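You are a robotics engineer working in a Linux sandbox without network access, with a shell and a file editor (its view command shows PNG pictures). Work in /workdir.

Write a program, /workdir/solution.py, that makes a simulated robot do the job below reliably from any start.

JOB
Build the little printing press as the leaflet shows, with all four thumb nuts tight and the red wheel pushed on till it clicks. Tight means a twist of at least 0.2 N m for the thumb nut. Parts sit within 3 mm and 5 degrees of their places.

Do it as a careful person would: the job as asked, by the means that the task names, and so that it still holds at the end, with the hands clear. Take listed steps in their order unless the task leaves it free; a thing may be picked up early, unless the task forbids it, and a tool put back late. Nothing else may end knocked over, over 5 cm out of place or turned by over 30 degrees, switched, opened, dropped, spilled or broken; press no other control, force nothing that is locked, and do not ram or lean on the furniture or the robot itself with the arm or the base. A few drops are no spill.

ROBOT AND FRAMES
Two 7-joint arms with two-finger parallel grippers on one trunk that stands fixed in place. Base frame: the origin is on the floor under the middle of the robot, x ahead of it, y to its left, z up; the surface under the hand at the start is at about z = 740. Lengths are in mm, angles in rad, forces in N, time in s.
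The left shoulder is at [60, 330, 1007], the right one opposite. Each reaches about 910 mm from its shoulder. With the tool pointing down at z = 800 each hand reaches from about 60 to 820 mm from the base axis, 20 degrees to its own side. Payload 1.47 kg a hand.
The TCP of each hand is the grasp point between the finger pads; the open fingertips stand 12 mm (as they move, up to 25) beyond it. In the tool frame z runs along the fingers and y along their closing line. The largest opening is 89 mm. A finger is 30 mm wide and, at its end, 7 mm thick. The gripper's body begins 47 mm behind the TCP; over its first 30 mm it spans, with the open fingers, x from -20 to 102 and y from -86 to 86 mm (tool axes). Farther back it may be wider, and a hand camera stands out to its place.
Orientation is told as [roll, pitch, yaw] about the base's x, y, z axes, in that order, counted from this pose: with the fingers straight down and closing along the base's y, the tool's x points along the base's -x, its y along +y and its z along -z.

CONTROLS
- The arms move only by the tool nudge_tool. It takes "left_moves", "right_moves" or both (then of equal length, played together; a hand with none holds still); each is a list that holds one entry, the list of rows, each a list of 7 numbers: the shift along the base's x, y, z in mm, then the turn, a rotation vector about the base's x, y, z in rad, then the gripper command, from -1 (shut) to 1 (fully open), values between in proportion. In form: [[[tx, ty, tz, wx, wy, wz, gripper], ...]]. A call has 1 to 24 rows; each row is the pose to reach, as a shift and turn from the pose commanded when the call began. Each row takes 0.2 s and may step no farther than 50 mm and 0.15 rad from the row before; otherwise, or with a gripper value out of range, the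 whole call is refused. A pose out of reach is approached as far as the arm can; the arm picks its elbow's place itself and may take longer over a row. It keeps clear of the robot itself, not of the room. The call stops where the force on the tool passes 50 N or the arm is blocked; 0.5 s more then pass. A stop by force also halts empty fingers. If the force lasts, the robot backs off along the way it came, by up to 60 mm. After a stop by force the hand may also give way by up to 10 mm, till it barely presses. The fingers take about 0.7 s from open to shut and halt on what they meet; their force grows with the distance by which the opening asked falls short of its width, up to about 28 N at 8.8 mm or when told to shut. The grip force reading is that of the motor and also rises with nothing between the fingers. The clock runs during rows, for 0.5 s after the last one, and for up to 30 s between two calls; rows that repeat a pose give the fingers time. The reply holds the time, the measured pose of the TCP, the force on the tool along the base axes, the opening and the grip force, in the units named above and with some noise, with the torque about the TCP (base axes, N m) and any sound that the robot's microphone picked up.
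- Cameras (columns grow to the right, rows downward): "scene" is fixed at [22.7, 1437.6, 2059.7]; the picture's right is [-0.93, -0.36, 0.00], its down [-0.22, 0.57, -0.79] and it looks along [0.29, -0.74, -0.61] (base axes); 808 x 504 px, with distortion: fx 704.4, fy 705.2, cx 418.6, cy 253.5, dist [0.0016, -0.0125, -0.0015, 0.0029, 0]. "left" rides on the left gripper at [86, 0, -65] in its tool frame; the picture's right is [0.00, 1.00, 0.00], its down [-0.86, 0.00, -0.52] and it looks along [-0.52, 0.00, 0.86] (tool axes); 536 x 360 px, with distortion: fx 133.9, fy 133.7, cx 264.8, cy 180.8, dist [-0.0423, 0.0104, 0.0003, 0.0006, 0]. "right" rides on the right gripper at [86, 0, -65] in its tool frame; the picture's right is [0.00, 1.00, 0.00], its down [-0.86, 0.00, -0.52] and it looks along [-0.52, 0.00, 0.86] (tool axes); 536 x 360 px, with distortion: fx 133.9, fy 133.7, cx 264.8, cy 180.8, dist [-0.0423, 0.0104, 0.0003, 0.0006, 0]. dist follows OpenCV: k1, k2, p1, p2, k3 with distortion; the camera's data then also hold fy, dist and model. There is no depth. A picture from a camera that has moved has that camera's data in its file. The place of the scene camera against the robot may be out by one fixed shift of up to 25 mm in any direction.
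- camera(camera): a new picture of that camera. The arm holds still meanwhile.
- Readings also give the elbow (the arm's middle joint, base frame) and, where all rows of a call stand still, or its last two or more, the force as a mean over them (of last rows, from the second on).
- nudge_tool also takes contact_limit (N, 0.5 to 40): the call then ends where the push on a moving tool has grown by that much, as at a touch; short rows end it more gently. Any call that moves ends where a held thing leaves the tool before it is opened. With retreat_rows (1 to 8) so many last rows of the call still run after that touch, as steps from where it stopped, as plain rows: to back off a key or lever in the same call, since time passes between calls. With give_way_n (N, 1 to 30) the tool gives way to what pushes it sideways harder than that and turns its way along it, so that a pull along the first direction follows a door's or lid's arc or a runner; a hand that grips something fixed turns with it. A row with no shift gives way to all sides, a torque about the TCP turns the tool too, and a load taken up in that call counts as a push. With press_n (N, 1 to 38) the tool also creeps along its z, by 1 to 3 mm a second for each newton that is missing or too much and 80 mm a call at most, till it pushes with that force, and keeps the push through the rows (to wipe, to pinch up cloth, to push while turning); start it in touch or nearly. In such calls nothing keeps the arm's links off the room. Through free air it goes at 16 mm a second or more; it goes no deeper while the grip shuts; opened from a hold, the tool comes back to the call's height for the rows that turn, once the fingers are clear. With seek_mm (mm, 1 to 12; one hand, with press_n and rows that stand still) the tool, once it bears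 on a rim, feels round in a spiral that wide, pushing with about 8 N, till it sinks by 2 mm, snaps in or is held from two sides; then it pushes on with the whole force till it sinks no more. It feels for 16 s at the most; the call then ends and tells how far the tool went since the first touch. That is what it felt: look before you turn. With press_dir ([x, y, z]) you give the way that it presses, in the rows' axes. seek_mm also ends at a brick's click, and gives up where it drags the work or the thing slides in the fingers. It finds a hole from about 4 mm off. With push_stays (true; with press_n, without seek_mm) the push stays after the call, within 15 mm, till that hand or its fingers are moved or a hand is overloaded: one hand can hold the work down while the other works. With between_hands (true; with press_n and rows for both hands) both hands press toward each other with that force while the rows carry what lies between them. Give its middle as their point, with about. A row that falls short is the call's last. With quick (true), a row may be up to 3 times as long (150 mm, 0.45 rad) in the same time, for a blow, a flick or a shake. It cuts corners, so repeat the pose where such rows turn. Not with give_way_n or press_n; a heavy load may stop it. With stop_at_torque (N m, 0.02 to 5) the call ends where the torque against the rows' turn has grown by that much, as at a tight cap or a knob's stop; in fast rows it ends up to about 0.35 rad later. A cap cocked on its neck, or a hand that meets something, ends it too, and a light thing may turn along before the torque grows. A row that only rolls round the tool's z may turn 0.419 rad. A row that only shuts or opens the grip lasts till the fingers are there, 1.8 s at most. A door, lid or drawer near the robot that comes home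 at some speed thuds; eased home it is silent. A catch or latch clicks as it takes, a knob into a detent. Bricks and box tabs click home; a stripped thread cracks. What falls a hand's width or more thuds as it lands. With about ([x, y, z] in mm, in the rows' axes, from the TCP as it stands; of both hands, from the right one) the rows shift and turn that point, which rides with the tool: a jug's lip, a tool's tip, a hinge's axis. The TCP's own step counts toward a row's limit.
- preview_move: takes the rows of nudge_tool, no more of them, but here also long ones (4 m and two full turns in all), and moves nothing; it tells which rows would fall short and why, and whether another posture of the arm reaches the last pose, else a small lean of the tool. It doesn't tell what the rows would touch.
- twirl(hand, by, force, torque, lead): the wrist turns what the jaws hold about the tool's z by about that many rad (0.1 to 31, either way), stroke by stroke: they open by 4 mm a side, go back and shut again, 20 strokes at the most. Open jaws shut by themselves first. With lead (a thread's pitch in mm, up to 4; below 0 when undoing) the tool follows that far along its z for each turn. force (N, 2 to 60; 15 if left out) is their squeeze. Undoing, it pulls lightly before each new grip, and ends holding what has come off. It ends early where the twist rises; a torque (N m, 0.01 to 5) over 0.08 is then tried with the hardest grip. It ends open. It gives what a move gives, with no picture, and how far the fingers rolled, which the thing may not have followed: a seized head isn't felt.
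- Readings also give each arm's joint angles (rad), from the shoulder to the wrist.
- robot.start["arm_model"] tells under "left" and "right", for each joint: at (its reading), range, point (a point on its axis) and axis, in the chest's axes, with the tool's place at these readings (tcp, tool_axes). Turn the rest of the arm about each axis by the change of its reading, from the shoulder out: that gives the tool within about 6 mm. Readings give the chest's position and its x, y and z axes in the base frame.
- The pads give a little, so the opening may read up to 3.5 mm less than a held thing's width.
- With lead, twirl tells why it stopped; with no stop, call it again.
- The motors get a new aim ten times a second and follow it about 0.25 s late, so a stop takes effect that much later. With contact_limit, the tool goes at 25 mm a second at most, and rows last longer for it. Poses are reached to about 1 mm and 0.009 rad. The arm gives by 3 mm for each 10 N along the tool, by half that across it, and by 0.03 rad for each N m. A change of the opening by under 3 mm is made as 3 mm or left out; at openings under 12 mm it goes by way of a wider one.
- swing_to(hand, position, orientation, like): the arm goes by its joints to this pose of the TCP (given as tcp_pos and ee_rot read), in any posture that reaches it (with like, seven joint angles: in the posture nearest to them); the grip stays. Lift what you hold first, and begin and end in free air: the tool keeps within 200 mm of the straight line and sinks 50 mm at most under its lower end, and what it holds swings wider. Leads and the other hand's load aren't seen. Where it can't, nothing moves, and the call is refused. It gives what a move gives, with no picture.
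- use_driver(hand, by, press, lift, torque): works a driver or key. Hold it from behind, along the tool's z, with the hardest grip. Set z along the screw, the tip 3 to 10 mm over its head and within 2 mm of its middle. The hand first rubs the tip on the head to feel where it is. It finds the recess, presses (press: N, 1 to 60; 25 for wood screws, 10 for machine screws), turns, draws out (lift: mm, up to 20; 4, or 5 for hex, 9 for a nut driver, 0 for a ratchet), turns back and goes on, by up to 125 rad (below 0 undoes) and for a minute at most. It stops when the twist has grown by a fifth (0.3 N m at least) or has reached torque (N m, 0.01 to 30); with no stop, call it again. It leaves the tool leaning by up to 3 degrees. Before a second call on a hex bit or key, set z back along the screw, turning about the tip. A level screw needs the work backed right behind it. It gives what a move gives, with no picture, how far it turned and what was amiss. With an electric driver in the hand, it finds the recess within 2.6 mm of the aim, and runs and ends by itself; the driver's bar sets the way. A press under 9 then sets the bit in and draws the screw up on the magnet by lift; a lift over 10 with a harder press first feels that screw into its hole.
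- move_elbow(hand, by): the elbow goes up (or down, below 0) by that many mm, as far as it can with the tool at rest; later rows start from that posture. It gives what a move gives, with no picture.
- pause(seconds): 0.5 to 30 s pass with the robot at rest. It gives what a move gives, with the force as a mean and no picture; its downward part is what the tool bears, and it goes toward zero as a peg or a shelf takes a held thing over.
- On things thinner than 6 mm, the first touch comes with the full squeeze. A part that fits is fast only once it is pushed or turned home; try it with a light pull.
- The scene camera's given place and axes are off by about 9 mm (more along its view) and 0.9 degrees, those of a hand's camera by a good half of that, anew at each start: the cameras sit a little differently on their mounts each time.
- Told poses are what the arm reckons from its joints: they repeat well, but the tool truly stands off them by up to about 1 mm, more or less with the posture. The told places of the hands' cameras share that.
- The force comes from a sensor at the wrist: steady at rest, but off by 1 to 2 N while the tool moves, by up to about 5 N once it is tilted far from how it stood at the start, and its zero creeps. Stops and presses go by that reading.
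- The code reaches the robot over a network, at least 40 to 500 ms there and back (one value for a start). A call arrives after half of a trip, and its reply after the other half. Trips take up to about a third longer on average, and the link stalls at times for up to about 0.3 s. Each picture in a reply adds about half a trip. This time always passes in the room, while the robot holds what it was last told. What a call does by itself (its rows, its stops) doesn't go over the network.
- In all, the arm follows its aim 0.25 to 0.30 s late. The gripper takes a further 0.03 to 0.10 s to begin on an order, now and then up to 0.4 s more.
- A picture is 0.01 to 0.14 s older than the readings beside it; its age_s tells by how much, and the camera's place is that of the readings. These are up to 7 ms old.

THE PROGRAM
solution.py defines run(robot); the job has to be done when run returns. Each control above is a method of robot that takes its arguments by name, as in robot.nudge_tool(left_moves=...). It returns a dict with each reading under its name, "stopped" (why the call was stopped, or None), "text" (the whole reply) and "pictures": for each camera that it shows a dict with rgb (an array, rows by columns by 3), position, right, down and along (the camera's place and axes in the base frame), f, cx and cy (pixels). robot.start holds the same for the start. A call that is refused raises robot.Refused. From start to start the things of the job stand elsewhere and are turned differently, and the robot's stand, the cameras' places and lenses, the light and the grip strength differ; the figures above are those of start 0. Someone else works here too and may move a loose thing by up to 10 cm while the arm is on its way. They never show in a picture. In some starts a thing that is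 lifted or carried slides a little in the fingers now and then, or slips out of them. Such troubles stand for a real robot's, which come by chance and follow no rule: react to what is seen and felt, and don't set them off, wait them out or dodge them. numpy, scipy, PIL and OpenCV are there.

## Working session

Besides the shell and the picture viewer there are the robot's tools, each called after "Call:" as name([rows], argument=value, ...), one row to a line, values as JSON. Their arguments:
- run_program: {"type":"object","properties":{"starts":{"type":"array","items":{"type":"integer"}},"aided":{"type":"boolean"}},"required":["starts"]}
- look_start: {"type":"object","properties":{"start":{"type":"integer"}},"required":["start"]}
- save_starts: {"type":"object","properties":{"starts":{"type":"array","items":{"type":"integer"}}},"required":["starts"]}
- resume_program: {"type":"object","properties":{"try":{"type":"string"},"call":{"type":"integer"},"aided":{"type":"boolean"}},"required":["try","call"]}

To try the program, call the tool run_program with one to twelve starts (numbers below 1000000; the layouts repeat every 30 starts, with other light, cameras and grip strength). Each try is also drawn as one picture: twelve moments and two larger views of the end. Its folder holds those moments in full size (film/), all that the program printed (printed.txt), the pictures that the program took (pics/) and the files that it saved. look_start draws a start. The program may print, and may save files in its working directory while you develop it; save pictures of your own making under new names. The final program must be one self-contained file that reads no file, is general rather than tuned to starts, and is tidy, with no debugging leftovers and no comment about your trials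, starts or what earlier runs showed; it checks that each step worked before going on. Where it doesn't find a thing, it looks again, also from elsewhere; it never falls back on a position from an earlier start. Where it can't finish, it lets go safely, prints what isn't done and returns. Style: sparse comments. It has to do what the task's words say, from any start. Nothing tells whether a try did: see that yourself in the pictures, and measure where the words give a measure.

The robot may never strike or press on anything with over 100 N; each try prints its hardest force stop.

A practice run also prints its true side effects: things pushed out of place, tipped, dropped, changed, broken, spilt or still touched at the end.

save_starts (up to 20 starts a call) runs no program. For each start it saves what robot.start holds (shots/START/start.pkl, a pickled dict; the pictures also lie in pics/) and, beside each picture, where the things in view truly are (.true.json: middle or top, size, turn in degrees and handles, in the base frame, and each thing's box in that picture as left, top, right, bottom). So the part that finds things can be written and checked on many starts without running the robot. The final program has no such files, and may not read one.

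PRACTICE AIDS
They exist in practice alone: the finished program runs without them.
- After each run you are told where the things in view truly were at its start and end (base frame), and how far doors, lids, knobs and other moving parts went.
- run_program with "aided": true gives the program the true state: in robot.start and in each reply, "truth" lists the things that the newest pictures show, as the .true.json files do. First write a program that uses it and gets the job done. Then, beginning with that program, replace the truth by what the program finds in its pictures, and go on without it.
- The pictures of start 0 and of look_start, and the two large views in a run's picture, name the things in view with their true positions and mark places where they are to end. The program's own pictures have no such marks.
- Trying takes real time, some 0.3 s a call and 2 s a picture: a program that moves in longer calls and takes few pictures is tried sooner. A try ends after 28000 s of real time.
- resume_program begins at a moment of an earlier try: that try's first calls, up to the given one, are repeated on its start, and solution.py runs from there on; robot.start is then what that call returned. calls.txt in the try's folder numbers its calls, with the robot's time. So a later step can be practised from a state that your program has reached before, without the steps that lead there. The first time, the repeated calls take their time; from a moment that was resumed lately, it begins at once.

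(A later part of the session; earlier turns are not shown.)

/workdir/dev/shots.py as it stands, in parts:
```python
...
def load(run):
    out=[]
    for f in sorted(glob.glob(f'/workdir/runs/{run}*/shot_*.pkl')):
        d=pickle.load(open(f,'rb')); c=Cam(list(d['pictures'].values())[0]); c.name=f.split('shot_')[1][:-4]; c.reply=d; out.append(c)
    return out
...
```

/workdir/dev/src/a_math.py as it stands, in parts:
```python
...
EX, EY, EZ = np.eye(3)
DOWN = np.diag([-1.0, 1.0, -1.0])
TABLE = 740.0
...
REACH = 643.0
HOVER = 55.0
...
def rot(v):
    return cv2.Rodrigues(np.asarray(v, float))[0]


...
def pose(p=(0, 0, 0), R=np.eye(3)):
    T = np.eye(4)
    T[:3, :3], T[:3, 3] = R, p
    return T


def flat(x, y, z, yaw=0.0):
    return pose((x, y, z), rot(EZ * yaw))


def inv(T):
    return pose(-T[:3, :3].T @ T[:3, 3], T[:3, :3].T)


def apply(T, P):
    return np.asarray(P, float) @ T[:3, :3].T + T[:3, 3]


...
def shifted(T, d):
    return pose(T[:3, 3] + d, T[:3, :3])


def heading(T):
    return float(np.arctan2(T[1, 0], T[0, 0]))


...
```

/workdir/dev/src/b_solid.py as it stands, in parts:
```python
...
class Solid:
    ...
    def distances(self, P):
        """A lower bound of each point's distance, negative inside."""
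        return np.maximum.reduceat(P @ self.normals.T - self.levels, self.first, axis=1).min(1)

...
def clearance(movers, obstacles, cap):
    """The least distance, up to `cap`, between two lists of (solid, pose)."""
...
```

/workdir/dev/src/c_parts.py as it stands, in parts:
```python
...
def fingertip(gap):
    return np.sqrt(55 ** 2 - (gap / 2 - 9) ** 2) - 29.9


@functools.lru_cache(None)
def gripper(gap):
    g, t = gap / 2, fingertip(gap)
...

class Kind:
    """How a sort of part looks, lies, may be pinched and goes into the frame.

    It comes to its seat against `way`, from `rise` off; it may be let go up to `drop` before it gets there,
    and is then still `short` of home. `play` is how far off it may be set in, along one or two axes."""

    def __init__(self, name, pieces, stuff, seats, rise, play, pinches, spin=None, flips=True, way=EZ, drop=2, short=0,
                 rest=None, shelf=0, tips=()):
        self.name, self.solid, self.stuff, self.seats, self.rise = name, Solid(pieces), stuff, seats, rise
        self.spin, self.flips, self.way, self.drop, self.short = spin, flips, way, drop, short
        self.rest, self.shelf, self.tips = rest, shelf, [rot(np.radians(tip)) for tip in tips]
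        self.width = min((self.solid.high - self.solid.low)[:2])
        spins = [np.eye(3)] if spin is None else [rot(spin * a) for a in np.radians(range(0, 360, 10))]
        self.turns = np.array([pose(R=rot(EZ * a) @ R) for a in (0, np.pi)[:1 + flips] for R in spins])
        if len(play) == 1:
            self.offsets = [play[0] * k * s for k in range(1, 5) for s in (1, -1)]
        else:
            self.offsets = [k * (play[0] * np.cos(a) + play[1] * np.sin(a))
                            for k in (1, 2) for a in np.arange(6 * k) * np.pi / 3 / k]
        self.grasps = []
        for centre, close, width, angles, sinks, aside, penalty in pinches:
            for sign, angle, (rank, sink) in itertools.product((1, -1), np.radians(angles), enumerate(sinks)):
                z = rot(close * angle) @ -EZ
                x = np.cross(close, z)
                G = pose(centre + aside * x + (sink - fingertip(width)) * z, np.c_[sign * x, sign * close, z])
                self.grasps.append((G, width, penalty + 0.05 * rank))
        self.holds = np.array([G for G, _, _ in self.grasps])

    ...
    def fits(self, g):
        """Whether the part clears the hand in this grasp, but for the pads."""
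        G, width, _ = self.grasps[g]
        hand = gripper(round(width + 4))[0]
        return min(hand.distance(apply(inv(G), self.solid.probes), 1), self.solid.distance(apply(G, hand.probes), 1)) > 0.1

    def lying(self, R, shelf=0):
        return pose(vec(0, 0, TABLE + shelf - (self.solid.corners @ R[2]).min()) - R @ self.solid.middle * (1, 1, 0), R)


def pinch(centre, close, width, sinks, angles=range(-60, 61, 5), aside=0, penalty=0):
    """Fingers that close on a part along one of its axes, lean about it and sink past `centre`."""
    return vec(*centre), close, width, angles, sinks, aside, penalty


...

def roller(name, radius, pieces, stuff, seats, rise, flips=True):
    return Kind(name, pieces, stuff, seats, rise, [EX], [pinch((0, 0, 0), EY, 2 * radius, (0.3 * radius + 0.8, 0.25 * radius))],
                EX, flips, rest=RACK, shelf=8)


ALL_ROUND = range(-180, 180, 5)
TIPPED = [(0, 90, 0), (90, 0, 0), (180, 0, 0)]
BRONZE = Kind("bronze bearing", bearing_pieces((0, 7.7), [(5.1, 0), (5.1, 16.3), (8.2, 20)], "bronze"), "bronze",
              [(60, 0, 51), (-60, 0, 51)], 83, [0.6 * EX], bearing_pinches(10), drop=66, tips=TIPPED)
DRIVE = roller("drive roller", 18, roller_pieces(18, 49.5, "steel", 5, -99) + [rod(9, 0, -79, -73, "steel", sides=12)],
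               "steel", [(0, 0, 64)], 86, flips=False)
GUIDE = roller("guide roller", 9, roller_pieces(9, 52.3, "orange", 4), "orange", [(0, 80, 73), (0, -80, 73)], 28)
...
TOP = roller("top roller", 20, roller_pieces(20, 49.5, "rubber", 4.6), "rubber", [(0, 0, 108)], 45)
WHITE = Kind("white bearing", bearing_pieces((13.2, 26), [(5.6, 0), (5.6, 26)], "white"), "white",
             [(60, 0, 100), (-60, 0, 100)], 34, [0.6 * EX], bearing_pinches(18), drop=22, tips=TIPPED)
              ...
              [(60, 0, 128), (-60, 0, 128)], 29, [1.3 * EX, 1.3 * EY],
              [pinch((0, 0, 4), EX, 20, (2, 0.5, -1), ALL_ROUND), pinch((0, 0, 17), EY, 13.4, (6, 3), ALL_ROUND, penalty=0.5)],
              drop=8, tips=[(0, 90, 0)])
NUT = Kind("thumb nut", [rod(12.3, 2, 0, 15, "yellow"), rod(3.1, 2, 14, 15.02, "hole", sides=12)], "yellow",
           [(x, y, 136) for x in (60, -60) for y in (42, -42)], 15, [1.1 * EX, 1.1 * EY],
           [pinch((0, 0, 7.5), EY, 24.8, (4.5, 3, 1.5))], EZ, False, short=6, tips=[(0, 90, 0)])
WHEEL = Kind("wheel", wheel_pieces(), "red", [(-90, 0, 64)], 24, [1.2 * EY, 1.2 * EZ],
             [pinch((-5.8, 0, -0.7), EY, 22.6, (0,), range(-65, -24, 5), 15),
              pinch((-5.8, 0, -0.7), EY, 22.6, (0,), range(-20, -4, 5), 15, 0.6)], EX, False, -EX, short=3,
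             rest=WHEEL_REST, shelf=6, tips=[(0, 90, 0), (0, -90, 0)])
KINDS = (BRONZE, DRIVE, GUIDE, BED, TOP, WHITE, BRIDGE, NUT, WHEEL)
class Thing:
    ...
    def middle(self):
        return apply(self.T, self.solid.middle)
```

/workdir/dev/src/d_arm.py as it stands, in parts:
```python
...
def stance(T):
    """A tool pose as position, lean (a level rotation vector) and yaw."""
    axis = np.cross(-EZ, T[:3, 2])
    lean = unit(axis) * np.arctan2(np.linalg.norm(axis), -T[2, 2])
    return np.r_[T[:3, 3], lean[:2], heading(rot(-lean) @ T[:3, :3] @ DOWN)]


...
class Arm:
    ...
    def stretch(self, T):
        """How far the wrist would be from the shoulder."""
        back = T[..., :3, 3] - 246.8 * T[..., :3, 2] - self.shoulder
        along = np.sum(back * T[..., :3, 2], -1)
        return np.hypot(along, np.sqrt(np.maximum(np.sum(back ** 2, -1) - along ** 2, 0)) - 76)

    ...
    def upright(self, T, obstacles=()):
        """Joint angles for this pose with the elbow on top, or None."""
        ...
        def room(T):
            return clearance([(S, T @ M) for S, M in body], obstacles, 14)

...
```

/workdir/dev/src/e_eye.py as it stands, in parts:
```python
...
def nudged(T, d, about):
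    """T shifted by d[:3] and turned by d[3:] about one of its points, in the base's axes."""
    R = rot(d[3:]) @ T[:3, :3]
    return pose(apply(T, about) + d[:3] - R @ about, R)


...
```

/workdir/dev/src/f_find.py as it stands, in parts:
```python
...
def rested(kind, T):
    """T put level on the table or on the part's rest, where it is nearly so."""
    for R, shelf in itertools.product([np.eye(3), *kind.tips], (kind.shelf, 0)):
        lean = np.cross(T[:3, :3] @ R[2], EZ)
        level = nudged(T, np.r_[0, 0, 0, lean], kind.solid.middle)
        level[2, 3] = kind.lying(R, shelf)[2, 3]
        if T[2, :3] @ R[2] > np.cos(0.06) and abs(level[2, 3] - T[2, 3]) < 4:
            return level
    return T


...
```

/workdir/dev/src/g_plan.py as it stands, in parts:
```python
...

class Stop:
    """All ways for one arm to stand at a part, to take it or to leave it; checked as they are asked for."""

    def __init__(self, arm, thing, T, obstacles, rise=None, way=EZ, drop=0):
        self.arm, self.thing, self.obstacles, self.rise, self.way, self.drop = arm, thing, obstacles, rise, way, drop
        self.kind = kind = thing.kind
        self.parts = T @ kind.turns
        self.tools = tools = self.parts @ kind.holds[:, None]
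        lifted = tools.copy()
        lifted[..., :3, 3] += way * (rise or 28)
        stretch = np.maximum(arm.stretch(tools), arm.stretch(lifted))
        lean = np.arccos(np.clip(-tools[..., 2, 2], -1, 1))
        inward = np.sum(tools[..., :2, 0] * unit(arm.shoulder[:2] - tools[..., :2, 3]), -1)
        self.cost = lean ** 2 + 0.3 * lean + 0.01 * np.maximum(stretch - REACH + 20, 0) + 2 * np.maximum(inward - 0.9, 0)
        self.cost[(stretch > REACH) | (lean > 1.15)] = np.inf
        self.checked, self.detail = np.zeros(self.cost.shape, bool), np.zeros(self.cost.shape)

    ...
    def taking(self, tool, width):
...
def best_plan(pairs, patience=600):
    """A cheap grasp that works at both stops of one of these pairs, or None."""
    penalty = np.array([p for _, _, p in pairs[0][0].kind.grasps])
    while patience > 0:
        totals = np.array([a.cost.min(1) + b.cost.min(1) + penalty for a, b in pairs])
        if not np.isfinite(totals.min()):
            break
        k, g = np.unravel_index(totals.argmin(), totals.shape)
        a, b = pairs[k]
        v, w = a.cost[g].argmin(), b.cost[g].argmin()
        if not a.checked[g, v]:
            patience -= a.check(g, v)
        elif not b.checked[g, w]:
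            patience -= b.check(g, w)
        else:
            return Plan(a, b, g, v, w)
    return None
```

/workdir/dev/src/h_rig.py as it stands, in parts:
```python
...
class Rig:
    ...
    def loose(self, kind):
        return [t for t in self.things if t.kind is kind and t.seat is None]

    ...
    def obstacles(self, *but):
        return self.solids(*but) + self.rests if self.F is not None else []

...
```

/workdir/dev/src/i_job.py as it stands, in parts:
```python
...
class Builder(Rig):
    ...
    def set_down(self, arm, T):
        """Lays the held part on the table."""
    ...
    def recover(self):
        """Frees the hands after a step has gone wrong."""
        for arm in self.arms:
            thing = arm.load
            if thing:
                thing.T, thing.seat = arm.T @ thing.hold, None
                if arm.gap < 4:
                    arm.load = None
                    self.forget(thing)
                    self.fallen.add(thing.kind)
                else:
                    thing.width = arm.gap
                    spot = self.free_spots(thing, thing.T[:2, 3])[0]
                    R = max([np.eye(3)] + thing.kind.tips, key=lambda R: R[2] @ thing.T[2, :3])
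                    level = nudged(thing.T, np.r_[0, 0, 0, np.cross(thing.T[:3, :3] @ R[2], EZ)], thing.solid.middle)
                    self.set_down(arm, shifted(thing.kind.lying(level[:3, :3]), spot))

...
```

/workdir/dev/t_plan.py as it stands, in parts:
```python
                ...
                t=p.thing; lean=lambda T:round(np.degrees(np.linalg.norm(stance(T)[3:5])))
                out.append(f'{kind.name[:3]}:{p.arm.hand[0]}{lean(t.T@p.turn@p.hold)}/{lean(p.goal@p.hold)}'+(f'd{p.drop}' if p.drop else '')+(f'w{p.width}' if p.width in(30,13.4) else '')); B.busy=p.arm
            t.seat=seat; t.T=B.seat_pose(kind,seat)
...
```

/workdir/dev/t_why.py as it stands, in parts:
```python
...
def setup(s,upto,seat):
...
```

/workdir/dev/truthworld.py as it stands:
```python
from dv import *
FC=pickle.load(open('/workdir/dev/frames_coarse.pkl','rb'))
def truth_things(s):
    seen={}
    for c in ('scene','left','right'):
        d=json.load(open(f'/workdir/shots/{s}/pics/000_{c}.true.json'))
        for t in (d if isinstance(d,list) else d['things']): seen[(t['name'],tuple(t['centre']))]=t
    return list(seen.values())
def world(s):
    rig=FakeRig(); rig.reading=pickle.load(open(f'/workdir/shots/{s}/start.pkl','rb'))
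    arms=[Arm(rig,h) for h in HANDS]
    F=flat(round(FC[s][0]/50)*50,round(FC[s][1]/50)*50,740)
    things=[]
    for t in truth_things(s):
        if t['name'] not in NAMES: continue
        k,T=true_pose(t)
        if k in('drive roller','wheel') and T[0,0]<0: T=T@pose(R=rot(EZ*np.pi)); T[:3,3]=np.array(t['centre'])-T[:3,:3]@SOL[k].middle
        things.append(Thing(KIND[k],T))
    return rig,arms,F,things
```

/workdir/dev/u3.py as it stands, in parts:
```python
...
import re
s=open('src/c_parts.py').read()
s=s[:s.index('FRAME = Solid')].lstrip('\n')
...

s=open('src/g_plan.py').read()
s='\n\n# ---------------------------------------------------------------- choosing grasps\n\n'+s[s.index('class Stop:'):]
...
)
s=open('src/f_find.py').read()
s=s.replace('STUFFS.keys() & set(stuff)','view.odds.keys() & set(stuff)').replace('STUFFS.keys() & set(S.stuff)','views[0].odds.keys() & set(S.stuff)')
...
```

View /workdir/start0/pics/000_scene.png

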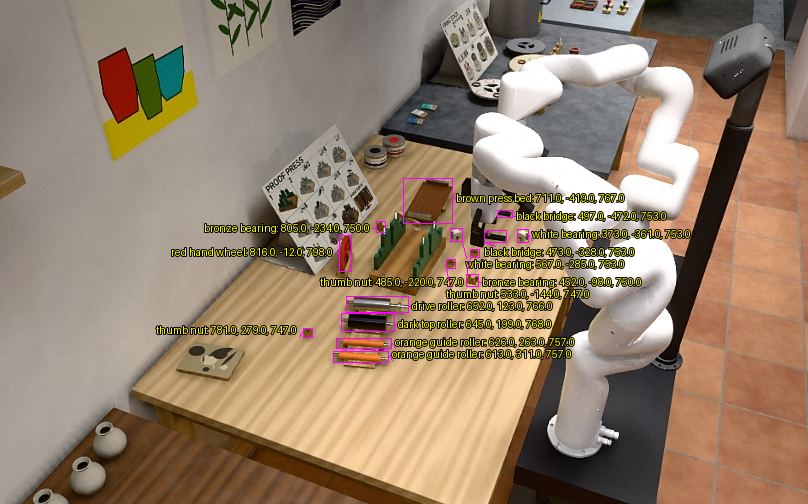

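```bash
cd /workdir/dev; export OMP_NUM_THREADS=1 OPENBLAS_NUM_THREADS=1; cat > t_lay.py <<'E'
from truthworld import *
for s in range(30):
    rig,arms,F,things=world(s)
    print(s,F[:2,3].astype(int),' '.join(f"{t.kind.name[:3]}({t.middle[0]:.0f},{t.middle[1]:.0f},{np.degrees(heading(t.T)):.0f})" for t in sorted(things,key=lambda t:KINDS.index(t.kind)) if t.kind not in (GUIDE,TOP)), len(things))
E
python t_lay.py
```

```text
0 [ 650 -100] bro(452,-98,90) bro(805,-234,47) dri(652,123,16) bed(711,-419,5) whi(373,-361,69) whi(567,-285,138) bri(473,-328,-80) bri(497,-472,-90) thu(485,-220,91) thu(533,-144,-145) thu(781,279,-45) whe(816,-12,14) 15
1 [ 650 -150] bro(447,-208,159) bro(765,-335,-174) dri(645,53,-7) bed(747,-503,8) whi(791,-156,-58) whi(517,-457,16) bri(392,-324,-13) bri(436,-523,56) thu(518,-133,41) thu(408,107,100) thu(466,255,74) whe(805,56,23) 15
2 [ 650 -200] bro(514,-191,-41) bro(375,-375,160) dri(673,19,-5) bed(730,-489,5) whi(798,-296,157) whi(515,-470,-172) bri(428,-290,91) bri(504,-560,47) thu(482,-115,-152) thu(387,-14,-132) thu(449,110,-84) thu(434,203,170) whe(804,-29,-3) 16
3 [ 650 -100] bro(542,-218,74) bro(400,-35,-135) dri(653,111,-6) bed(692,-329,-78) whi(533,-322,-169) whi(345,-299,-133) bri(459,-202,-134) bri(537,-475,-6) thu(786,-109,-110) thu(484,28,175) thu(449,-114,-129) thu(475,109,150) whe(813,112,18) 16
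4 [650   0] bro(414,-6,3) bro(460,-34,27) dri(646,185,15) bed(728,-261,1) whi(539,-257,-32) bri(432,-318,-176) bri(591,-201,-2) thu(783,424,-115) thu(519,55,3) thu(502,248,150) thu(446,199,138) whe(794,80,-3) 15
5 [ 650 -150] bro(446,-203,-44) bro(512,-288,87) dri(642,69,-15) bed(747,-423,-14) whi(445,-476,-10) whi(502,-462,70) bri(668,-622,-146) bri(602,-369,-26) thu(483,119,132) thu(524,-193,174) thu(414,-60,86) whe(833,67,10) 15
6 [ 650 -300] bro(518,-312,-56) dri(662,-91,-6) bed(772,-552,-10) whi(381,-388,-73) whi(474,-609,80) bri(542,-500,67) bri(423,-689,-26) thu(478,85,-95) thu(805,144,-132) thu(517,-225,-8) thu(502,-151,-113) whe(807,-50,0) 15
7 [ 650 -100] bro(464,-455,-8) dri(658,144,-8) bed(758,-335,11) whi(429,-175,-21) whi(539,-63,141) bri(445,-381,-63) bri(513,-311,-92) thu(463,-107,33) thu(609,61,-57) thu(534,14,7) thu(499,242,-8) whe(805,76,11) 15
8 [ 650 -150] bro(606,-368,-17) bro(491,-87,-47) dri(654,96,-11) bed(728,-390,6) whi(426,-305,-35) whi(551,-607,32) bri(502,-524,-122) bri(638,-594,170) thu(416,42,100) thu(878,169,-3) thu(539,-21,84) thu(566,198,-153) whe(795,7,1) 16
9 [650   0] bro(610,-172,161) bro(619,-382,-119) dri(661,203,-9) bed(783,-376,93) whi(429,-119,-176) bri(473,-5,113) bri(501,-207,19) thu(409,236,99) thu(502,110,-11) thu(487,197,137) thu(666,483,-178) whe(803,58,35) 15
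10 [ 650 -200] bro(566,-42,-26) bro(521,-184,-64) dri(675,17,-1) bed(775,-499,-169) whi(566,-425,156) bri(478,-409,177) bri(527,-542,-7) thu(583,289,166) thu(462,85,-113) thu(477,179,-74) thu(517,-108,14) whe(790,-130,20) 15
11 [ 650 -100] bro(433,-80,85) bro(517,-506,-19) dri(672,83,2) bed(678,-359,-26) whi(724,-571,106) whi(613,-534,134) bri(430,-256,44) bri(502,-391,146) thu(541,286,-138) thu(504,45,36) thu(415,118,112) whe(817,93,-24) 15
12 [ 700 -100] bro(590,3,-7) bro(622,-251,0) dri(735,116,33) bed(809,-398,0) whi(679,-272,-43) whi(508,-283,-166) bri(539,-347,-91) bri(656,-442,12) thu(577,-118,79) thu(524,-141,155) thu(519,12,-137) thu(458,97,-171) whe(875,125,-21) 16
13 [650   0] bro(551,-233,146) bro(681,-370,26) dri(656,220,14) bed(718,-211,-96) whi(433,-68,-171) whi(530,-147,-59) bri(505,-34,162) bri(462,-353,-105) thu(399,261,-95) thu(441,39,-125) thu(415,322,-161) thu(510,147,136) whe(826,228,18) 16
14 [650   0] bro(517,-240,14) bro(530,123,-4) dri(677,177,1) bed(646,-258,12) whi(761,-333,-14) whi(488,-133,-172) bri(805,-97,166) bri(357,-205,-96) thu(455,104,-2) thu(375,39,105) thu(448,303,74) whe(820,193,5) 15
15 [ 650 -100] bro(537,-96,-93) bro(423,-89,78) dri(660,147,30) bed(753,-415,-1) whi(468,-474,174) whi(661,-498,28) bri(538,-273,-135) bri(385,-462,148) thu(482,-54,172) thu(482,-140,66) thu(426,-24,118) whe(814,100,14) 15
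16 [650 100] bro(623,-98,148) bro(489,-224,-113) dri(654,286,17) bed(736,-225,13) whi(483,-164,81) whi(595,-191,-22) bri(480,-31,-74) bri(560,-378,158) thu(508,106,-22) thu(791,119,-112) thu(760,504,-155) thu(511,412,151) whe(794,252,-20) 16
17 [650 -50] bro(538,13,96) bro(384,-210,-16) dri(633,169,-11) bed(818,-407,96) whi(503,-129,-37) whi(456,-321,-42) bri(412,35,20) bri(545,-269,-127) thu(488,403,-91) thu(469,289,66) thu(428,-118,60) thu(501,126,100) whe(794,137,25) 16
18 [650   0] bro(606,-217,84) bro(506,-374,-130) dri(662,198,-1) bed(750,-342,163) whi(454,-167,135) whi(485,-243,148) bri(793,-91,56) bri(471,-82,-147) thu(769,-3,130) thu(464,96,-30) thu(504,417,-26) whe(804,208,0) 15
19 [700 -50] bro(533,-229,121) bro(632,-233,149) dri(629,169,-4) bed(785,-346,2) whi(583,-160,107) whi(550,-488,82) bri(530,-64,171) bri(510,-378,146) thu(495,262,124) thu(565,42,69) thu(777,316,-143) thu(544,289,70) whe(812,54,3) 16
20 [ 650 -100] bro(531,-24,-99) bro(467,-221,74) dri(681,106,-2) bed(736,-350,6) whi(594,-368,-1) whi(516,-169,177) bri(687,-560,-167) bri(365,-340,-153) thu(431,-6,-41) thu(539,107,-2) thu(526,-66,83) thu(480,-10,-84) whe(817,53,-12) 16
21 [ 650 -100] bro(800,-343,-97) bro(509,-267,-110) dri(670,85,-2) bed(679,-360,10) whi(393,-151,180) whi(515,-349,-105) bri(503,-56,-20) bri(572,-567,118) thu(478,205,-30) thu(510,-151,147) thu(390,-78,-62) thu(507,87,81) whe(816,112,-13) 16
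22 [650   0] bro(671,-409,-31) bro(498,-12,-39) dri(670,205,2) bed(775,-177,-9) whi(564,-324,111) whi(585,-190,178) bri(486,-130,125) bri(413,-304,-90) thu(558,342,18) thu(495,440,-127) thu(531,71,85) thu(383,134,116) whe(787,120,5) 16
23 [650 -50] bro(499,-341,58) bro(646,-508,-12) dri(597,196,-23) bed(736,-316,15) whi(520,-206,-150) whi(471,-233,-176) bri(433,-80,-71) bri(459,-503,112) thu(788,243,-79) thu(520,287,137) thu(383,113,12) thu(507,21,67) whe(817,77,-15) 16
24 [ 650 -150] bro(469,-369,-102) bro(463,-80,176) dri(650,77,16) bed(794,-246,3) whi(639,-523,136) whi(581,-374,98) bri(546,-258,-154) bri(484,-461,-125) thu(355,-12,-45) thu(533,-6,155) thu(495,-136,58) thu(368,230,140) whe(787,63,-1) 16
25 [650   0] bro(530,61,-118) bro(503,-256,180) dri(668,200,-2) bed(736,-314,-15) whi(467,-337,-171) whi(567,-456,30) bri(438,-145,153) bri(602,-270,-13) thu(509,290,-9) thu(536,-25,-18) thu(836,262,-173) thu(510,133,-175) whe(804,179,4) 16
26 [ 650 -150] bro(441,-367,-114) bro(826,-192,85) dri(554,66,-18) bed(767,-406,-156) whi(528,-127,-52) whi(426,-270,159) bri(348,-357,127) bri(622,-642,18) thu(558,-341,135) thu(407,-167,-162) thu(538,-64,180) thu(414,189,164) whe(762,43,-21) 16
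27 [ 650 -100] bro(535,-93,139) bro(622,-288,-153) dri(616,149,-26) bed(730,-449,44) whi(461,-436,-147) whi(725,-286,-137) bri(459,-14,-60) bri(444,-277,101) thu(469,-114,47) thu(412,-133,-22) thu(554,53,90) thu(541,257,-165) whe(765,11,11) 16
28 [ 650 -200] bro(624,-594,-118) dri(658,9,-5) bed(855,-515,-86) whi(532,-519,142) whi(635,-664,97) bri(354,-409,12) bri(630,-431,129) thu(412,-85,20) thu(496,34,146) thu(828,116,123) thu(520,269,141) whe(804,-27,-12) 15
29 [650 -50] bro(475,-298,99) bro(614,-229,62) dri(633,148,3) bed(774,-212,-14) whi(552,-422,-135) whi(408,-86,-10) bri(507,-85,40) bri(574,-523,-114) thu(448,369,48) thu(473,17,94) thu(653,473,-168) thu(536,8,144) whe(804,188,18) 16
```

```bash
cd /workdir/dev; export OMP_NUM_THREADS=1 OPENBLAS_NUM_THREADS=1; cat > t_feas.py <<'E'
from t_why import *
rng=np.random.default_rng(0)
cases=[(0,NUT,(533,-144)),(3,NUT,(786,-109)),(8,NUT,(878,169)),(16,NUT,(791,119)),(28,NUT,(828,116)),(18,NUT,(769,-3)),(25,NUT,(536,-25)),(25,NUT,(836,262)),(29,NUT,(536,8))]
for s,kind,xy in cases[int(sys.argv[1])::2]:
  for stage in (BRONZE,kind):
    B=setup(s,stage,0); t=min(B.loose(kind),key=lambda t:np.linalg.norm(t.middle[:2]-xy)); obs=B.obstacles(t); found=[]
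    hand=gripper(35)[0]
    for arm in B.arms:
        n=0
        for it in range(60000):
            az=rng.uniform(0,2*np.pi); lean=rng.uniform(-1.3,1.3); tilt=rng.choice([0,0,.17,-.17]); aside=rng.uniform(-10,10)
            R=rot(EZ*az)@rot(EY*lean)@DOWN@rot(EX*tilt)
            tip=t.middle+R[:,0]*aside; T=pose(tip-R[:,2]*fingertip(25),R)
            low=apply(T,hand.corners)[:,2].min()
            T=T@flat(0,0,(low-742)/-R[2,2])
            sink=fingertip(25)-(inv(T)@np.r_[t.middle,1])[2]
            if sink<-3 or arm.stretch(T)>644: continue
            n+=1
            if n>1500: break
            r=clearance([(hand,shifted(T,EZ*4))],obs,6)
            if r>1.5: found.append((round(abs(np.degrees(lean))),arm.hand[0],round(np.degrees(az)),round(np.degrees(lean)),tilt,round(aside),round(sink,1),round(r,1),round(float(arm.stretch(T)))))
    found.sort()
    print(s,xy,stage.name[:3],len(found),[f[1:] for f in found if f[4]==0][:2],[f[1:] for f in found if f[4]!=0][:1],flush=True)
E
python t_feas.py 0 > o0.txt & python t_feas.py 1 > o1.txt; wait; cat o0.txt o1.txt | sed 's/np.float64//g'; python - <<'E'
import pickle
d=pickle.load(open('/workdir/shots/0/start.pkl','rb')); print(d['arm_model']['left']['range'])
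E
```

```text
0 (533, -144) bro 799 [('l', 18, -1, (0.0), 9, (5.3), (2.4), 589), ('l', 21, -2, (0.0), 6, (5.0), (1.7), 588)] [('l', 2, 0, (0.17), 6, (1.4), (2.1), 558)]
0 (533, -144) thu 539 [('l', 33, -3, (0.0), 7, (4.4), (1.7), 590), ('l', 41, -4, (0.0), 9, (3.9), (4.9), 593)] [('l', 303, 0, (-0.17), 0, (1.4), (2.4), 586)]
8 (878, 169) bro 576 [('l', 347, -26, (0.0), 3, (-2.7), 6, 643), ('l', 167, 28, (0.0), 0, (-1.4), 6, 642)] [('l', 1, -27, (0.17), -6, (-2.6), 6, 643)]
8 (878, 169) thu 771 [('l', 158, 27, (0.0), -2, (-2.8), 6, 642), ('l', 177, 27, (0.0), 0, (-1.7), 6, 643)] [('l', 192, 27, (-0.17), 6, (-2.5), 6, 642)]
28 (828, 116) bro 1103 [('l', 161, 15, (0.0), -10, (-1.0), 6, 643), ('l', 336, -16, (0.0), 7, (-0.6), 6, 644)] [('l', 26, -14, (0.17), 2, (-2.9), 6, 642)]
28 (828, 116) thu 1440 [('l', 358, -16, (0.0), 10, (-1.5), 6, 641), ('l', 148, 17, (0.0), -5, (-0.5), 6, 642)] [('l', 30, -14, (0.17), 3, (-3.0), 6, 644)]
25 (536, -25) bro 553 [('r', 29, -3, (0.0), 10, (4.5), (3.4), 468), ('l', 18, -4, (0.0), 6, (4.0), (2.8), 503)] [('l', 332, 0, (-0.17), 8, (1.4), 6, 519)]
25 (536, -25) thu 340 [('r', 356, -5, (0.0), 9, (3.6), (5.0), 465), ('r', 9, -8, (0.0), 6, (2.5), 6, 449)] [('l', 59, 1, (0.17), 9, (1.3), (3.2), 474)]
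29 (536, 8) bro 642 [('l', 3, -2, (0.0), 9, (4.6), (5.3), 483), ('r', 315, -2, (0.0), 9, (4.6), (2.1), 505)] [('l', 66, 0, (0.17), 10, (1.4), (2.0), 456)]
29 (536, 8) thu 521 [('l', 23, -5, (0.0), 5, (4.0), (2.6), 485), ('l', 18, -6, (0.0), 10, (2.9), (4.3), 476)] [('l', 45, 0, (0.17), 3, (1.4), (3.3), 454)]
3 (786, -109) bro 25 [('r', 75, -21, (0.0), -8, (3.3), (3.1), 641), ('r', 79, -21, (0.0), 4, (-1.1), (2.7), 643)] [('r', 102, -39, (0.17), -8, (-2.8), (2.8), 642)]
3 (786, -109) thu 26 [('r', 255, 19, (0.0), 2, (1.2), (2.3), 643), ('r', 78, -21, (0.0), 5, (-1.5), (1.8), 641)] [('r', 236, 28, (0.17), 6, (-2.7), (2.3), 631)]
16 (791, 119) bro 42 [('l', 115, 13, (0.0), -9, (0.1), (2.6), 642), ('l', 290, -15, (0.0), 7, (0.0), (4.1), 643)] [('l', 83, 0, (0.17), -3, (1.4), (1.8), 640)]
16 (791, 119) thu 14 [('l', 106, 17, (0.0), -7, (-1.0), (2.2), 643), ('l', 109, 17, (0.0), -1, (0.8), (5.2), 642)] [('l', 76, 17, (0.17), 0, (-3.0), (1.6), 640)]
18 (769, -3) bro 0 [] []
18 (769, -3) thu 0 [] []
25 (836, 262) bro 233 [('l', 133, 18, (0.0), -10, (-2.2), (5.8), 638), ('l', 129, 19, (0.0), -6, (-1.7), (5.1), 641)] [('l', 115, 8, (0.17), -9, (-1.9), (3.3), 642)]
25 (836, 262) thu 272 [('l', 317, -18, (0.0), 7, (-1.5), (1.9), 635), ('l', 137, 19, (0.0), -6, (-1.5), (2.3), 633)] [('l', 229, 8, (-0.17), -6, (-1.5), (5.8), 642)]
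[[-3.05433, 3.05433], [-2.02458, 2.05949], [-3.05433, 3.05433], [-0.05236, 3.15905], [-3.05433, 3.05433], [-1.65806, 3.10669], [-3.05433, 3.05433]]
```

```bash
cd /workdir/dev; export OMP_NUM_THREADS=1 OPENBLAS_NUM_THREADS=1; cat > t_feas2.py <<'E'
from t_why import *
rng=np.random.default_rng(0)
if sys.argv[1]=='0':
    B=setup(18,BRONZE,0); t=min(B.loose(NUT),key=lambda t:np.linalg.norm(t.middle[:2]-(769,-3))); obs=B.obstacles(t); found=[]
    hand=gripper(31)[0]
    for arm in B.arms:
        n=0
        for it in range(200000):
            az=rng.uniform(0,2*np.pi); lean=rng.uniform(-1.3,1.3); tilt=rng.choice([0,0,.17,-.17,.3,-.3]); aside=rng.uniform(-12,12)
            R=rot(EZ*az)@rot(EY*lean)@DOWN@rot(EX*tilt)
            tip=t.middle+R[:,0]*aside; T=pose(tip-R[:,2]*fingertip(25),R)
            low=apply(T,hand.corners)[:,2].min()
            T=T@flat(0,0,(low-742)/-R[2,2])
            sink=fingertip(25)-(inv(T)@np.r_[t.middle,1])[2]
            st=arm.stretch(T)
            if sink<-5 or st>650 or st<635: continue
            n+=1
            if n>5000: break
            r=clearance([(hand,shifted(T,EZ*4))],obs,6)
            found.append((round(float(min(r,3)-max(st-643,0)*.5),1),arm.hand[0],round(np.degrees(az)),round(np.degrees(lean)),float(tilt),round(aside),round(float(sink),1),round(float(r),1),round(float(st))))
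    found.sort(reverse=True)
    for f in found[:6]: print(f)
    for f in [f for f in found if f[4]==0][:4]: print(f)
else:
  for s in (9,19,4,10,0):
   for stage in (BRONZE,WHEEL):
    B=setup(s,stage,0); t=B.loose(WHEEL)[0]; obs=B.obstacles(t); found=[]
    for arm in B.arms:
        st=Stop(arm,t,t.T,obs)
        for g,v in zip(*np.nonzero(np.isfinite(st.cost))):
            if not WHEEL.fits(g): continue
            c,gap=st.taking(st.tools[g,v],22.6)
            if np.isfinite(c): found.append((arm.hand[0],round(np.degrees(np.arcsin(WHEEL.holds[g][0,2]))),int(np.sign(WHEEL.holds[g][0,0])),int(v*10)))
    print(s,stage.name,len(found),sorted(set(f[:3] for f in found)),flush=True)
E
python t_feas2.py 0 > o0.txt & python t_feas2.py 1 > o1.txt; wait; cat o0.txt o1.txt | sed 's/np.float64//g'
```

```text
(-5.4, 'l', 96, 40, 0.0, 11, 3.4, -5.4, 641)
(-5.5, 'l', 96, 40, 0.0, 10, 2.8, -5.5, 641)
(-5.6, 'r', 250, 39, 0.17, 10, -1.1, -5.6, 643)
(-5.6, 'r', 248, 37, 0.17, 11, -0.4, -5.6, 641)
(-5.6, 'l', 276, -37, 0.0, -8, 1.5, -5.6, 643)
(-5.7, 'r', 246, 35, 0.17, 11, -0.2, -5.7, 640)
(-5.4, 'l', 96, 40, 0.0, 11, 3.4, -5.4, 641)
(-5.5, 'l', 96, 40, 0.0, 10, 2.8, -5.5, 641)
(-5.6, 'l', 276, -37, 0.0, -8, 1.5, -5.6, 643)
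(-5.9, 'r', 263, 35, 0.0, 8, 1.2, -5.9, 642)
9 bronze bearing 0 []
9 wheel 0 []
19 bronze bearing 9 [('l', 5, -1), ('l', 5, 1), ('l', 10, -1), ('l', 10, 1)]
19 wheel 9 [('l', 5, -1), ('l', 5, 1), ('l', 10, -1), ('l', 10, 1)]
4 bronze bearing 59 [('l', 5, -1), ('l', 5, 1), ('l', 10, -1), ('l', 10, 1), ('l', 15, -1), ('l', 15, 1), ('l', 20, -1), ('l', 20, 1), ('l', 25, -1), ('l', 25, 1), ('l', 30, -1), ('l', 30, 1), ('l', 35, 1)]
4 wheel 34 [('l', 5, -1), ('l', 5, 1), ('l', 10, -1), ('l', 10, 1), ('l', 15, -1), ('l', 15, 1), ('l', 20, 1), ('l', 25, 1), ('l', 30, 1)]
10 bronze bearing 27 [('l', 5, -1), ('l', 5, 1), ('l', 10, 1), ('l', 15, 1), ('r', 5, -1), ('r', 5, 1), ('r', 10, -1), ('r', 10, 1), ('r', 15, 1)]
10 wheel 13 [('l', 5, -1), ('l', 5, 1), ('l', 10, 1), ('r', 5, -1), ('r', 5, 1), ('r', 10, -1), ('r', 10, 1)]
0 bronze bearing 55 [('l', 5, -1), ('l', 5, 1), ('l', 10, -1), ('l', 10, 1), ('l', 15, -1), ('l', 15, 1), ('l', 20, -1), ('l', 20, 1), ('l', 25, -1), ('l', 25, 1), ('l', 30, -1), ('l', 30, 1), ('r', 25, -1), ('r', 25, 1), ('r', 30, -1), ('r', 30, 1), ('r', 35, 1)]
0 wheel 20 [('l', 5, 1), ('l', 10, 1), ('l', 15, -1), ('l', 15, 1), ('l', 20, 1), ('l', 25, 1), ('r', 25, 1)]
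```

```bash
cd /workdir; python - <<'E'
import cv2,numpy as np
ims=[]
for s in (18,9):
    im=cv2.imread(f'shots/{s}/pics/000_scene.png'); ims.append(cv2.resize(im[130:380,230:530],None,fx=2.2,fy=2.2,interpolation=cv2.INTER_CUBIC))
cv2.imwrite('pics/a.png',np.hstack(ims))
E
```

```text
(no output)
```

View /workdir/pics/a.png

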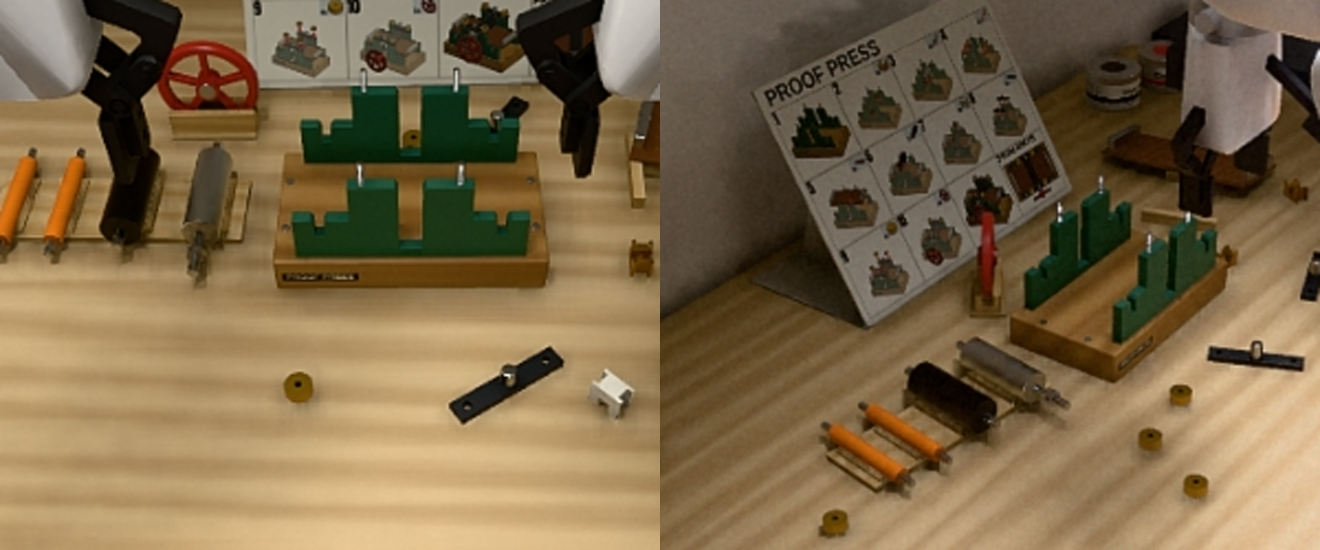

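```bash
cd /workdir/dev; export OMP_NUM_THREADS=1 OPENBLAS_NUM_THREADS=1; cp -r src src_old2; python - <<'E'
import re
p='src/c_parts.py'; s=open(p).read()
old=s[s.index("        self.grasps = []\n"):s.index("    @functools.lru_cache(None)\n    def fits")]
new='''        self.grasps = [grasp for grasps in pinches for grasp in grasps]
        self.holds, self.widths, self.penalties = map(np.array, zip(*self.grasps))

'''
s=s.replace(old,new)
old=s[s.index("def pinch("):s.index("def roller(name")]
new='''def pinch(centre, close, width, sinks, angles=range(-60, 61, 5), aside=0, corner=0, penalty=0):
    """Grasps that close on a part along `close`, lean about that line and sink past `centre`.

    With `corner`, leaning fingers may also stand that far aside, so that their low corner is at the part."""
    for angle, (rank, sink), cornered in itertools.product(np.radians(angles), enumerate(sinks), range(1 + bool(corner))):
        z = rot(close * angle) @ -EZ
        x = np.cross(close, z)
        if not cornered or 0.1 < abs(x[2]) < 0.85 and z[2] < 0:
            tcp = centre + (aside + cornered * corner * np.sign(x[2])) * x + (sink - fingertip(width)) * z
            for sign in (1, -1):
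                yield pose(tcp, np.c_[sign * x, sign * close, z]), width, penalty + 0.05 * rank + 0.25 * cornered


def level(degrees):
    return rot(EZ * np.radians(degrees)) @ EX


def bearing_pinches(z):
    return [pinch((0, 0, z), EX, 18.7, (4, 2, 0, -2, -4), ALL_ROUND), pinch((0, 0, z), EY, 30, (4, 1), ALL_ROUND, penalty=0.5)] \\
        + [pinch((0, 0, z), level(a), 34.5, (4, 1), corner=5, penalty=ROUGH) for a in (44, 58, 72, 108, 122, 136)]


'''
s=s.replace(old,new)
s=s.replace('''[pinch((0, 0, 4), EX, 20, (2, 0.5, -1), ALL_ROUND), pinch((0, 0, 17), EY, 13.4, (6, 3), ALL_ROUND, penalty=0.5)],''',
'''[pinch((0, 0, 4), EX, 20, (2, 0.5, -1), ALL_ROUND, corner=10), pinch((0, 0, 17), EY, 13.4, (6, 3), ALL_ROUND, penalty=0.7)]
              + [pinch((0, 0, 17), level(a), 13.4, (5, 2), corner=8, penalty=ROUGH) for a in range(0, 180, 15)],''')
s=s.replace("[pinch((0, 0, 7.5), EY, 24.8, (4.5, 3, 1.5))]","[pinch((0, 0, 7.5), EY, 24.8, (4.5, 3, 1.5), corner=8)]")
s=s.replace('''             [pinch((-5.8, 0, -0.7), EY, 22.6, (0,), range(-65, -24, 5), 15),
              pinch((-5.8, 0, -0.7), EY, 22.6, (0,), range(-20, -4, 5), 15, 0.6)], EX, False, -EX, short=3,''',
'''             [pinch((-5.8, 0, -0.7), EY, 22.6, (0,), range(-65, -24, 5), 15),
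              pinch((0, 0, 47.5), EX, 11.2, (7, 4), range(-20, 21, 5), penalty=0.5)], EX, False, -EX, drop=8, short=3,''')
s=s.replace("ALL_ROUND = range(-180, 180, 5)\n","")
s=s.replace("class Kind:","ALL_ROUND = range(-180, 180, 5)\nROUGH = 2.0\n\n\nclass Kind:")
open(p,'w').write(s)

p='src/g_plan.py'; s=open(p).read()
s=s.replace('''class Stop:''','''def blocked(tools, gap, obstacles):
    """Which of these tool poses put a corner of the hand into the table or an obstacle."""
    corners = gripper(round(gap))[0].corners
    P = np.einsum("nij,kj->nki", tools[:, :3, :3], corners[corners[:, 2] > -115]) + tools[:, None, :3, 3]
    hit = P[..., 2] < TABLE + 1.4
    for B, TB in obstacles:
        if len(P) and np.linalg.norm(tools[0, :3, 3] - apply(TB, B.middle)) < B.radius + 230:
            Q = apply(inv(TB), P)
            near = np.all((Q > B.low) & (Q < B.high), -1) & ~hit.any(1)[:, None]
            hit[near] = B.distances(Q[near]) < 1.4
    return hit.any(1)


class Stop:''')
s=s.replace('''        self.cost[(stretch > REACH) | (lean > 1.15)] = np.inf
''','''        self.cost[(stretch > REACH) | (lean > 1.15) | (kind.penalties[:, None] >= ROUGH) & (drop > 0)] = np.inf
        for width in set(kind.widths):
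            g, v = np.nonzero(np.isfinite(self.cost) & (kind.widths[:, None] == width))
            hit = blocked(tools[g, v] + pose(way * drop) - np.eye(4), width + 9, obstacles)
            self.cost[g[hit], v[hit]] = np.inf
''')
s=s.replace('''    penalty = np.array([p for _, _, p in pairs[0][0].kind.grasps])
''','')
s=s.replace("b.cost.min(1) + penalty","b.cost.min(1) + a.kind.penalties")
open(p,'w').write(s)

p='src/i_job.py'; s=open(p).read()
s=s.replace("level = nudged(thing.T, np.r_[0, 0, 0, np.cross(thing.T[:3, :3] @ R[2], EZ)], thing.solid.middle)\n                    self.set_down(arm, shifted(thing.kind.lying(level[:3, :3]), spot))","even = nudged(thing.T, np.r_[0, 0, 0, np.cross(thing.T[:3, :3] @ R[2], EZ)], thing.solid.middle)\n                    self.set_down(arm, shifted(thing.kind.lying(even[:3, :3]), spot))")
open(p,'w').write(s)
p='src/f_find.py'; s=open(p).read()
s=s.replace("        level = nudged(T, np.r_[0, 0, 0, lean], kind.solid.middle)\n        level[2, 3] =","        even = nudged(T, np.r_[0, 0, 0, lean], kind.solid.middle)\n        even[2, 3] =").replace("abs(level[2, 3] - T[2, 3]) < 4:\n            return level","abs(even[2, 3] - T[2, 3]) < 4:\n            return even")
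open(p,'w').write(s)
p='t_plan.py'; s=open(p).read()
s=s.replace("if p.width in(30,13.4)","if p.width in(30,13.4,11.2)").replace("kind.name[:3]}:{p.arm","kind.name[:2]}:{p.arm")
open(p,'w').write(s)
E
(python t_plan.py 0 1 3 8 9 12 14 > o0.txt 2>&1 & python t_plan.py 16 18 19 25 26 28 29 > o1.txt 2>&1; wait); cat o0.txt o1.txt
```

```text
0 [ 650. -100.] br:r5/5d4.0 br:r15/15d36.0 dr:l5/11 gu:l0/0 gu:l5/21 be:r0/0 to:l5/11 wh:r5/5d19.0 wh:r0/0d19.0 br:r0/0d2.0 br:r0/0 th:r5/5 [r19,8] th:r10/10 [r19,0] th:l5/5 [l19,0] (none thumb nut) wh:l32/25 10
1 [ 650. -150.] br:r0/0d2.0 br:r0/0d2.0 dr:r5/5 gu:l0/10 gu:l5/30 be:r0/0 to:r14/10 wh:r0/0d19.0 NO PLAN white bearing[array([ 791., -156.])] br:r0/0 br:r0/0 th:r0/0 [r19,0] th:r0/0 [r19,0] th:r0/0 [r19,0] (none thumb nut) wh:l27/25 10
3 [ 650. -100.] br:r5/5d4.0 br:r0/0d2.0 dr:l5/11 gu:l0/0 gu:l5/21 be:r0/0 to:l5/11 wh:r5/5d19.0 wh:l5/5d19.0 br:r0/0d2.0 br:r0/0 th:r5/5 [r19,8] th:r0/0 [r19,0] th:l0/0 [l19,0] NO PLAN thumb nut[array([ 786., -109.])] [r19,0] wh:l25/25 21
8 [ 650. -150.] br:r0/0d2.0 br:r0/0d2.0 dr:r11/5 gu:l0/10 gu:l5/30 be:r0/0 to:l10/14 wh:r0/0d19.0 wh:r0/0d19.0 br:r0/0 br:r0/0 th:r10/10 [r19,0] th:r0/0 [r19,0] th:r0/0 [r19,0] th:l30/30 [r19,0] wh:l25/25 12
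9 [650.   0.] br:r15/15d36.0 br:r0/0d2.0 dr:l0/0 gu:l0/0 gu:l0/10 be:r0/0 to:l0/0 wh:l15/15d19.0 (none white bearing) br:l10/10w13.4 br:l0/0 th:l10/10 [l18,8] th:r10/10 [r18,8] th:l0/0 [l19,0] th:l0/0 [l19,0] wh:l20/50d8.0w11.2 17
12 [ 700. -100.] br:r30/30d36.0 shift-l br:r0/0d2.0 dr:l10/22d2.0 gu:l5/11 gu:l5/40 be:r10/10 to:l15/18 wh:r10/10d19.0w30 wh:r0/0d19.0 br:r10/10w13.4 br:r0/0 th:r15/15 [r8,24] th:r10/10 [r12,8] th:r0/0 [r19,0] th:r5/5 [r19,0] wh:l27/25 18
14 [650.   0.] br:l15/15d36.0 br:l5/5d4.0 dr:l0/0 gu:l0/0 gu:l0/10 be:r0/0 to:l0/0 wh:l15/15d19.0 wh:r0/0d19.0 br:l10/10w13.4 br:r35/35 th:l10/10 [l18,8] th:r10/10 [r18,8] th:l0/0 [l19,0] (none thumb nut) wh:l25/25 14
16 [650. 100.] br:l5/5d4.0 br:r0/0d2.0 dr:l0/0 gu:l0/0 gu:l0/0 be:r0/0 to:l0/0 wh:l5/5d19.0 wh:r0/0d19.0 br:l0/0d2.0 br:r0/0 th:l0/0 [l19,0] th:l5/5 [l19,8] th:l0/0 [l19,0] NO PLAN thumb nut[array([791., 119.])] [l19,0] wh:l25/25 15
18 [650.   0.] br:r15/15d36.0 br:r0/0d2.0 dr:l0/0 gu:l0/0 gu:l0/10 be:r0/0 to:l0/0 wh:r15/15d19.0 wh:r0/0d19.0 br:l10/10w13.4 br:r20/20w13.4 th:l10/10 [l18,8] th:l15/15 [r18,8] NO PLAN thumb nut[array([769.,  -3.])] [l19,0] (none thumb nut) wh:l25/25 14
19 [700. -50.] br:r35/35d36.0 br:r0/0d2.0 dr:l10/14 gu:l0/10 gu:l5/30 be:r10/10 to:l10/14 wh:r15/15d19.0w30 wh:l5/5d19.0 br:r15/15w13.4 br:r0/0 th:r15/15 [l11,24] th:r10/10 [r13,16] th:l0/0 [l19,0] th:l10/10 [r19,0] NO PLAN wheel[array([812.,  54.])] 12
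25 [650.   0.] br:r15/15d36.0 br:r0/0d2.0 dr:l0/0 gu:l0/0 gu:l0/10 be:r0/0 to:l0/0 wh:r15/15d19.0 wh:r0/0d19.0 br:r10/10w13.4 br:r0/0 th:l10/10 [l18,8] th:r10/10 [r18,8] th:l0/0 [l19,0] th:l25/25 [l19,0] wh:l25/25 14
26 [ 650. -150.] br:r0/0d2.0 shift-r br:r0/0d2.0 dr:r0/0 gu:l0/10 gu:l5/30 be:r0/0 to:r5/5 wh:r0/0d19.0 wh:r10/10d19.0w30 br:r0/0 br:r10/10 th:r5/5 [r19,0] th:r0/0 [r19,0] th:r0/0 [r19,0] th:r0/0 [r19,0] wh:l25/25 16
28 [ 650. -200.] br:r0/0d2.0 (none bronze bearing) dr:r0/0 gu:l5/11 shift-l gu:r0/0 be:r5/5 to:r11/5 wh:r0/0d19.0 wh:r0/0d19.0 br:r0/0 br:r10/10 th:r0/0 [r19,0] th:r0/0 [r19,0] th:l10/10 [r19,0] th:l25/25 [r19,0] wh:r25/25 11
29 [650. -50.] br:r5/5d4.0 br:r0/0d2.0 dr:l5/5 gu:l0/0 gu:l0/20 be:r0/0 to:l5/5 wh:r5/5d19.0 wh:l0/0d19.0 br:r10/10 br:r0/0 th:r10/10 [r12,8] th:r10/10 [r19,0] th:l0/0 [l19,0] th:l0/0 [l19,0] wh:l25/25 15
```

```bash
cd /workdir/dev; export OMP_NUM_THREADS=1 OPENBLAS_NUM_THREADS=1; cat > t_dbg.py <<'E'
from t_why import *
for s,kind,xy in ((3,NUT,(786,-109)),(16,NUT,(791,119)),(1,WHITE,(791,-156)),(19,WHEEL,(812,54))):
  for stage in (BRONZE,kind):
    B=setup(s,stage,0); t=min(B.loose(kind),key=lambda t:np.linalg.norm(t.middle[:2]-xy)); obs=B.obstacles(t)
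    for arm in B.arms:
        st=Stop(arm,t,t.T,obs); c=Counter(); ex=[]
        for g,v in zip(*np.nonzero(np.isfinite(st.cost))):
            if not kind.fits(g): c['fits']+=1; continue
            tool,w=st.tools[g,v],kind.widths[g]
            r=[st.room(w,tool),st.room(w,shifted(tool,15*EZ))]+[st.room(w+10,tool@flat(0,0,-d)) for d in (0,20,HOVER)]
            bad=tuple(int(a<=b) for a,b in zip(r,(1.4,1.4,2,2,2)))
            if not any(bad): bad='ok' if arm.upright(tool,obs) is not None else 'arm'; ex.append(round(np.degrees(np.linalg.norm(stance(tool)[3:5]))))
            c[bad]+=1
        if c: print(s,kind.name,stage.name,arm.hand,dict(c),sorted(ex)[:8])
E
python t_dbg.py
```

```text
3 thumb nut bronze bearing right {(1, 0, 1, 1, 0): 4, (0, 0, 0, 1, 1): 8, (1, 0, 1, 0, 1): 4, (0, 0, 0, 0, 1): 4, (1, 1, 1, 1, 1): 18, (1, 1, 1, 1, 0): 16} []
3 thumb nut thumb nut right {(1, 0, 1, 1, 0): 4, (0, 0, 1, 1, 1): 2, (0, 0, 0, 1, 1): 6, (1, 0, 1, 0, 1): 4, (0, 0, 0, 0, 1): 4, (1, 1, 1, 1, 1): 6} []
16 thumb nut bronze bearing left {(1, 1, 1, 1, 1): 22, (0, 0, 0, 0, 1): 4, (1, 1, 1, 1, 0): 2} []
16 thumb nut thumb nut left {(1, 1, 1, 1, 1): 16, (0, 0, 0, 0, 1): 4} []
1 white bearing bronze bearing right {(1, 1, 1, 1, 1): 10, (1, 1, 1, 1, 0): 8, (0, 0, 1, 1, 0): 8, (0, 0, 1, 0, 0): 4, (0, 0, 0, 1, 1): 20, (0, 0, 0, 0, 1): 4, (1, 0, 1, 1, 0): 2} []
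1 white bearing white bearing right {(0, 0, 1, 1, 0): 8, (0, 0, 1, 0, 0): 4, (0, 0, 0, 1, 1): 20, (0, 0, 0, 0, 1): 4, (1, 1, 1, 1, 1): 4, (1, 0, 1, 1, 0): 2, (1, 1, 1, 1, 0): 4} []
19 wheel bronze bearing left {(1, 1, 1, 1, 0): 6, (1, 0, 1, 1, 0): 2} []
19 wheel wheel left {(1, 1, 1, 1, 0): 4, (1, 0, 1, 1, 0): 1} []
```

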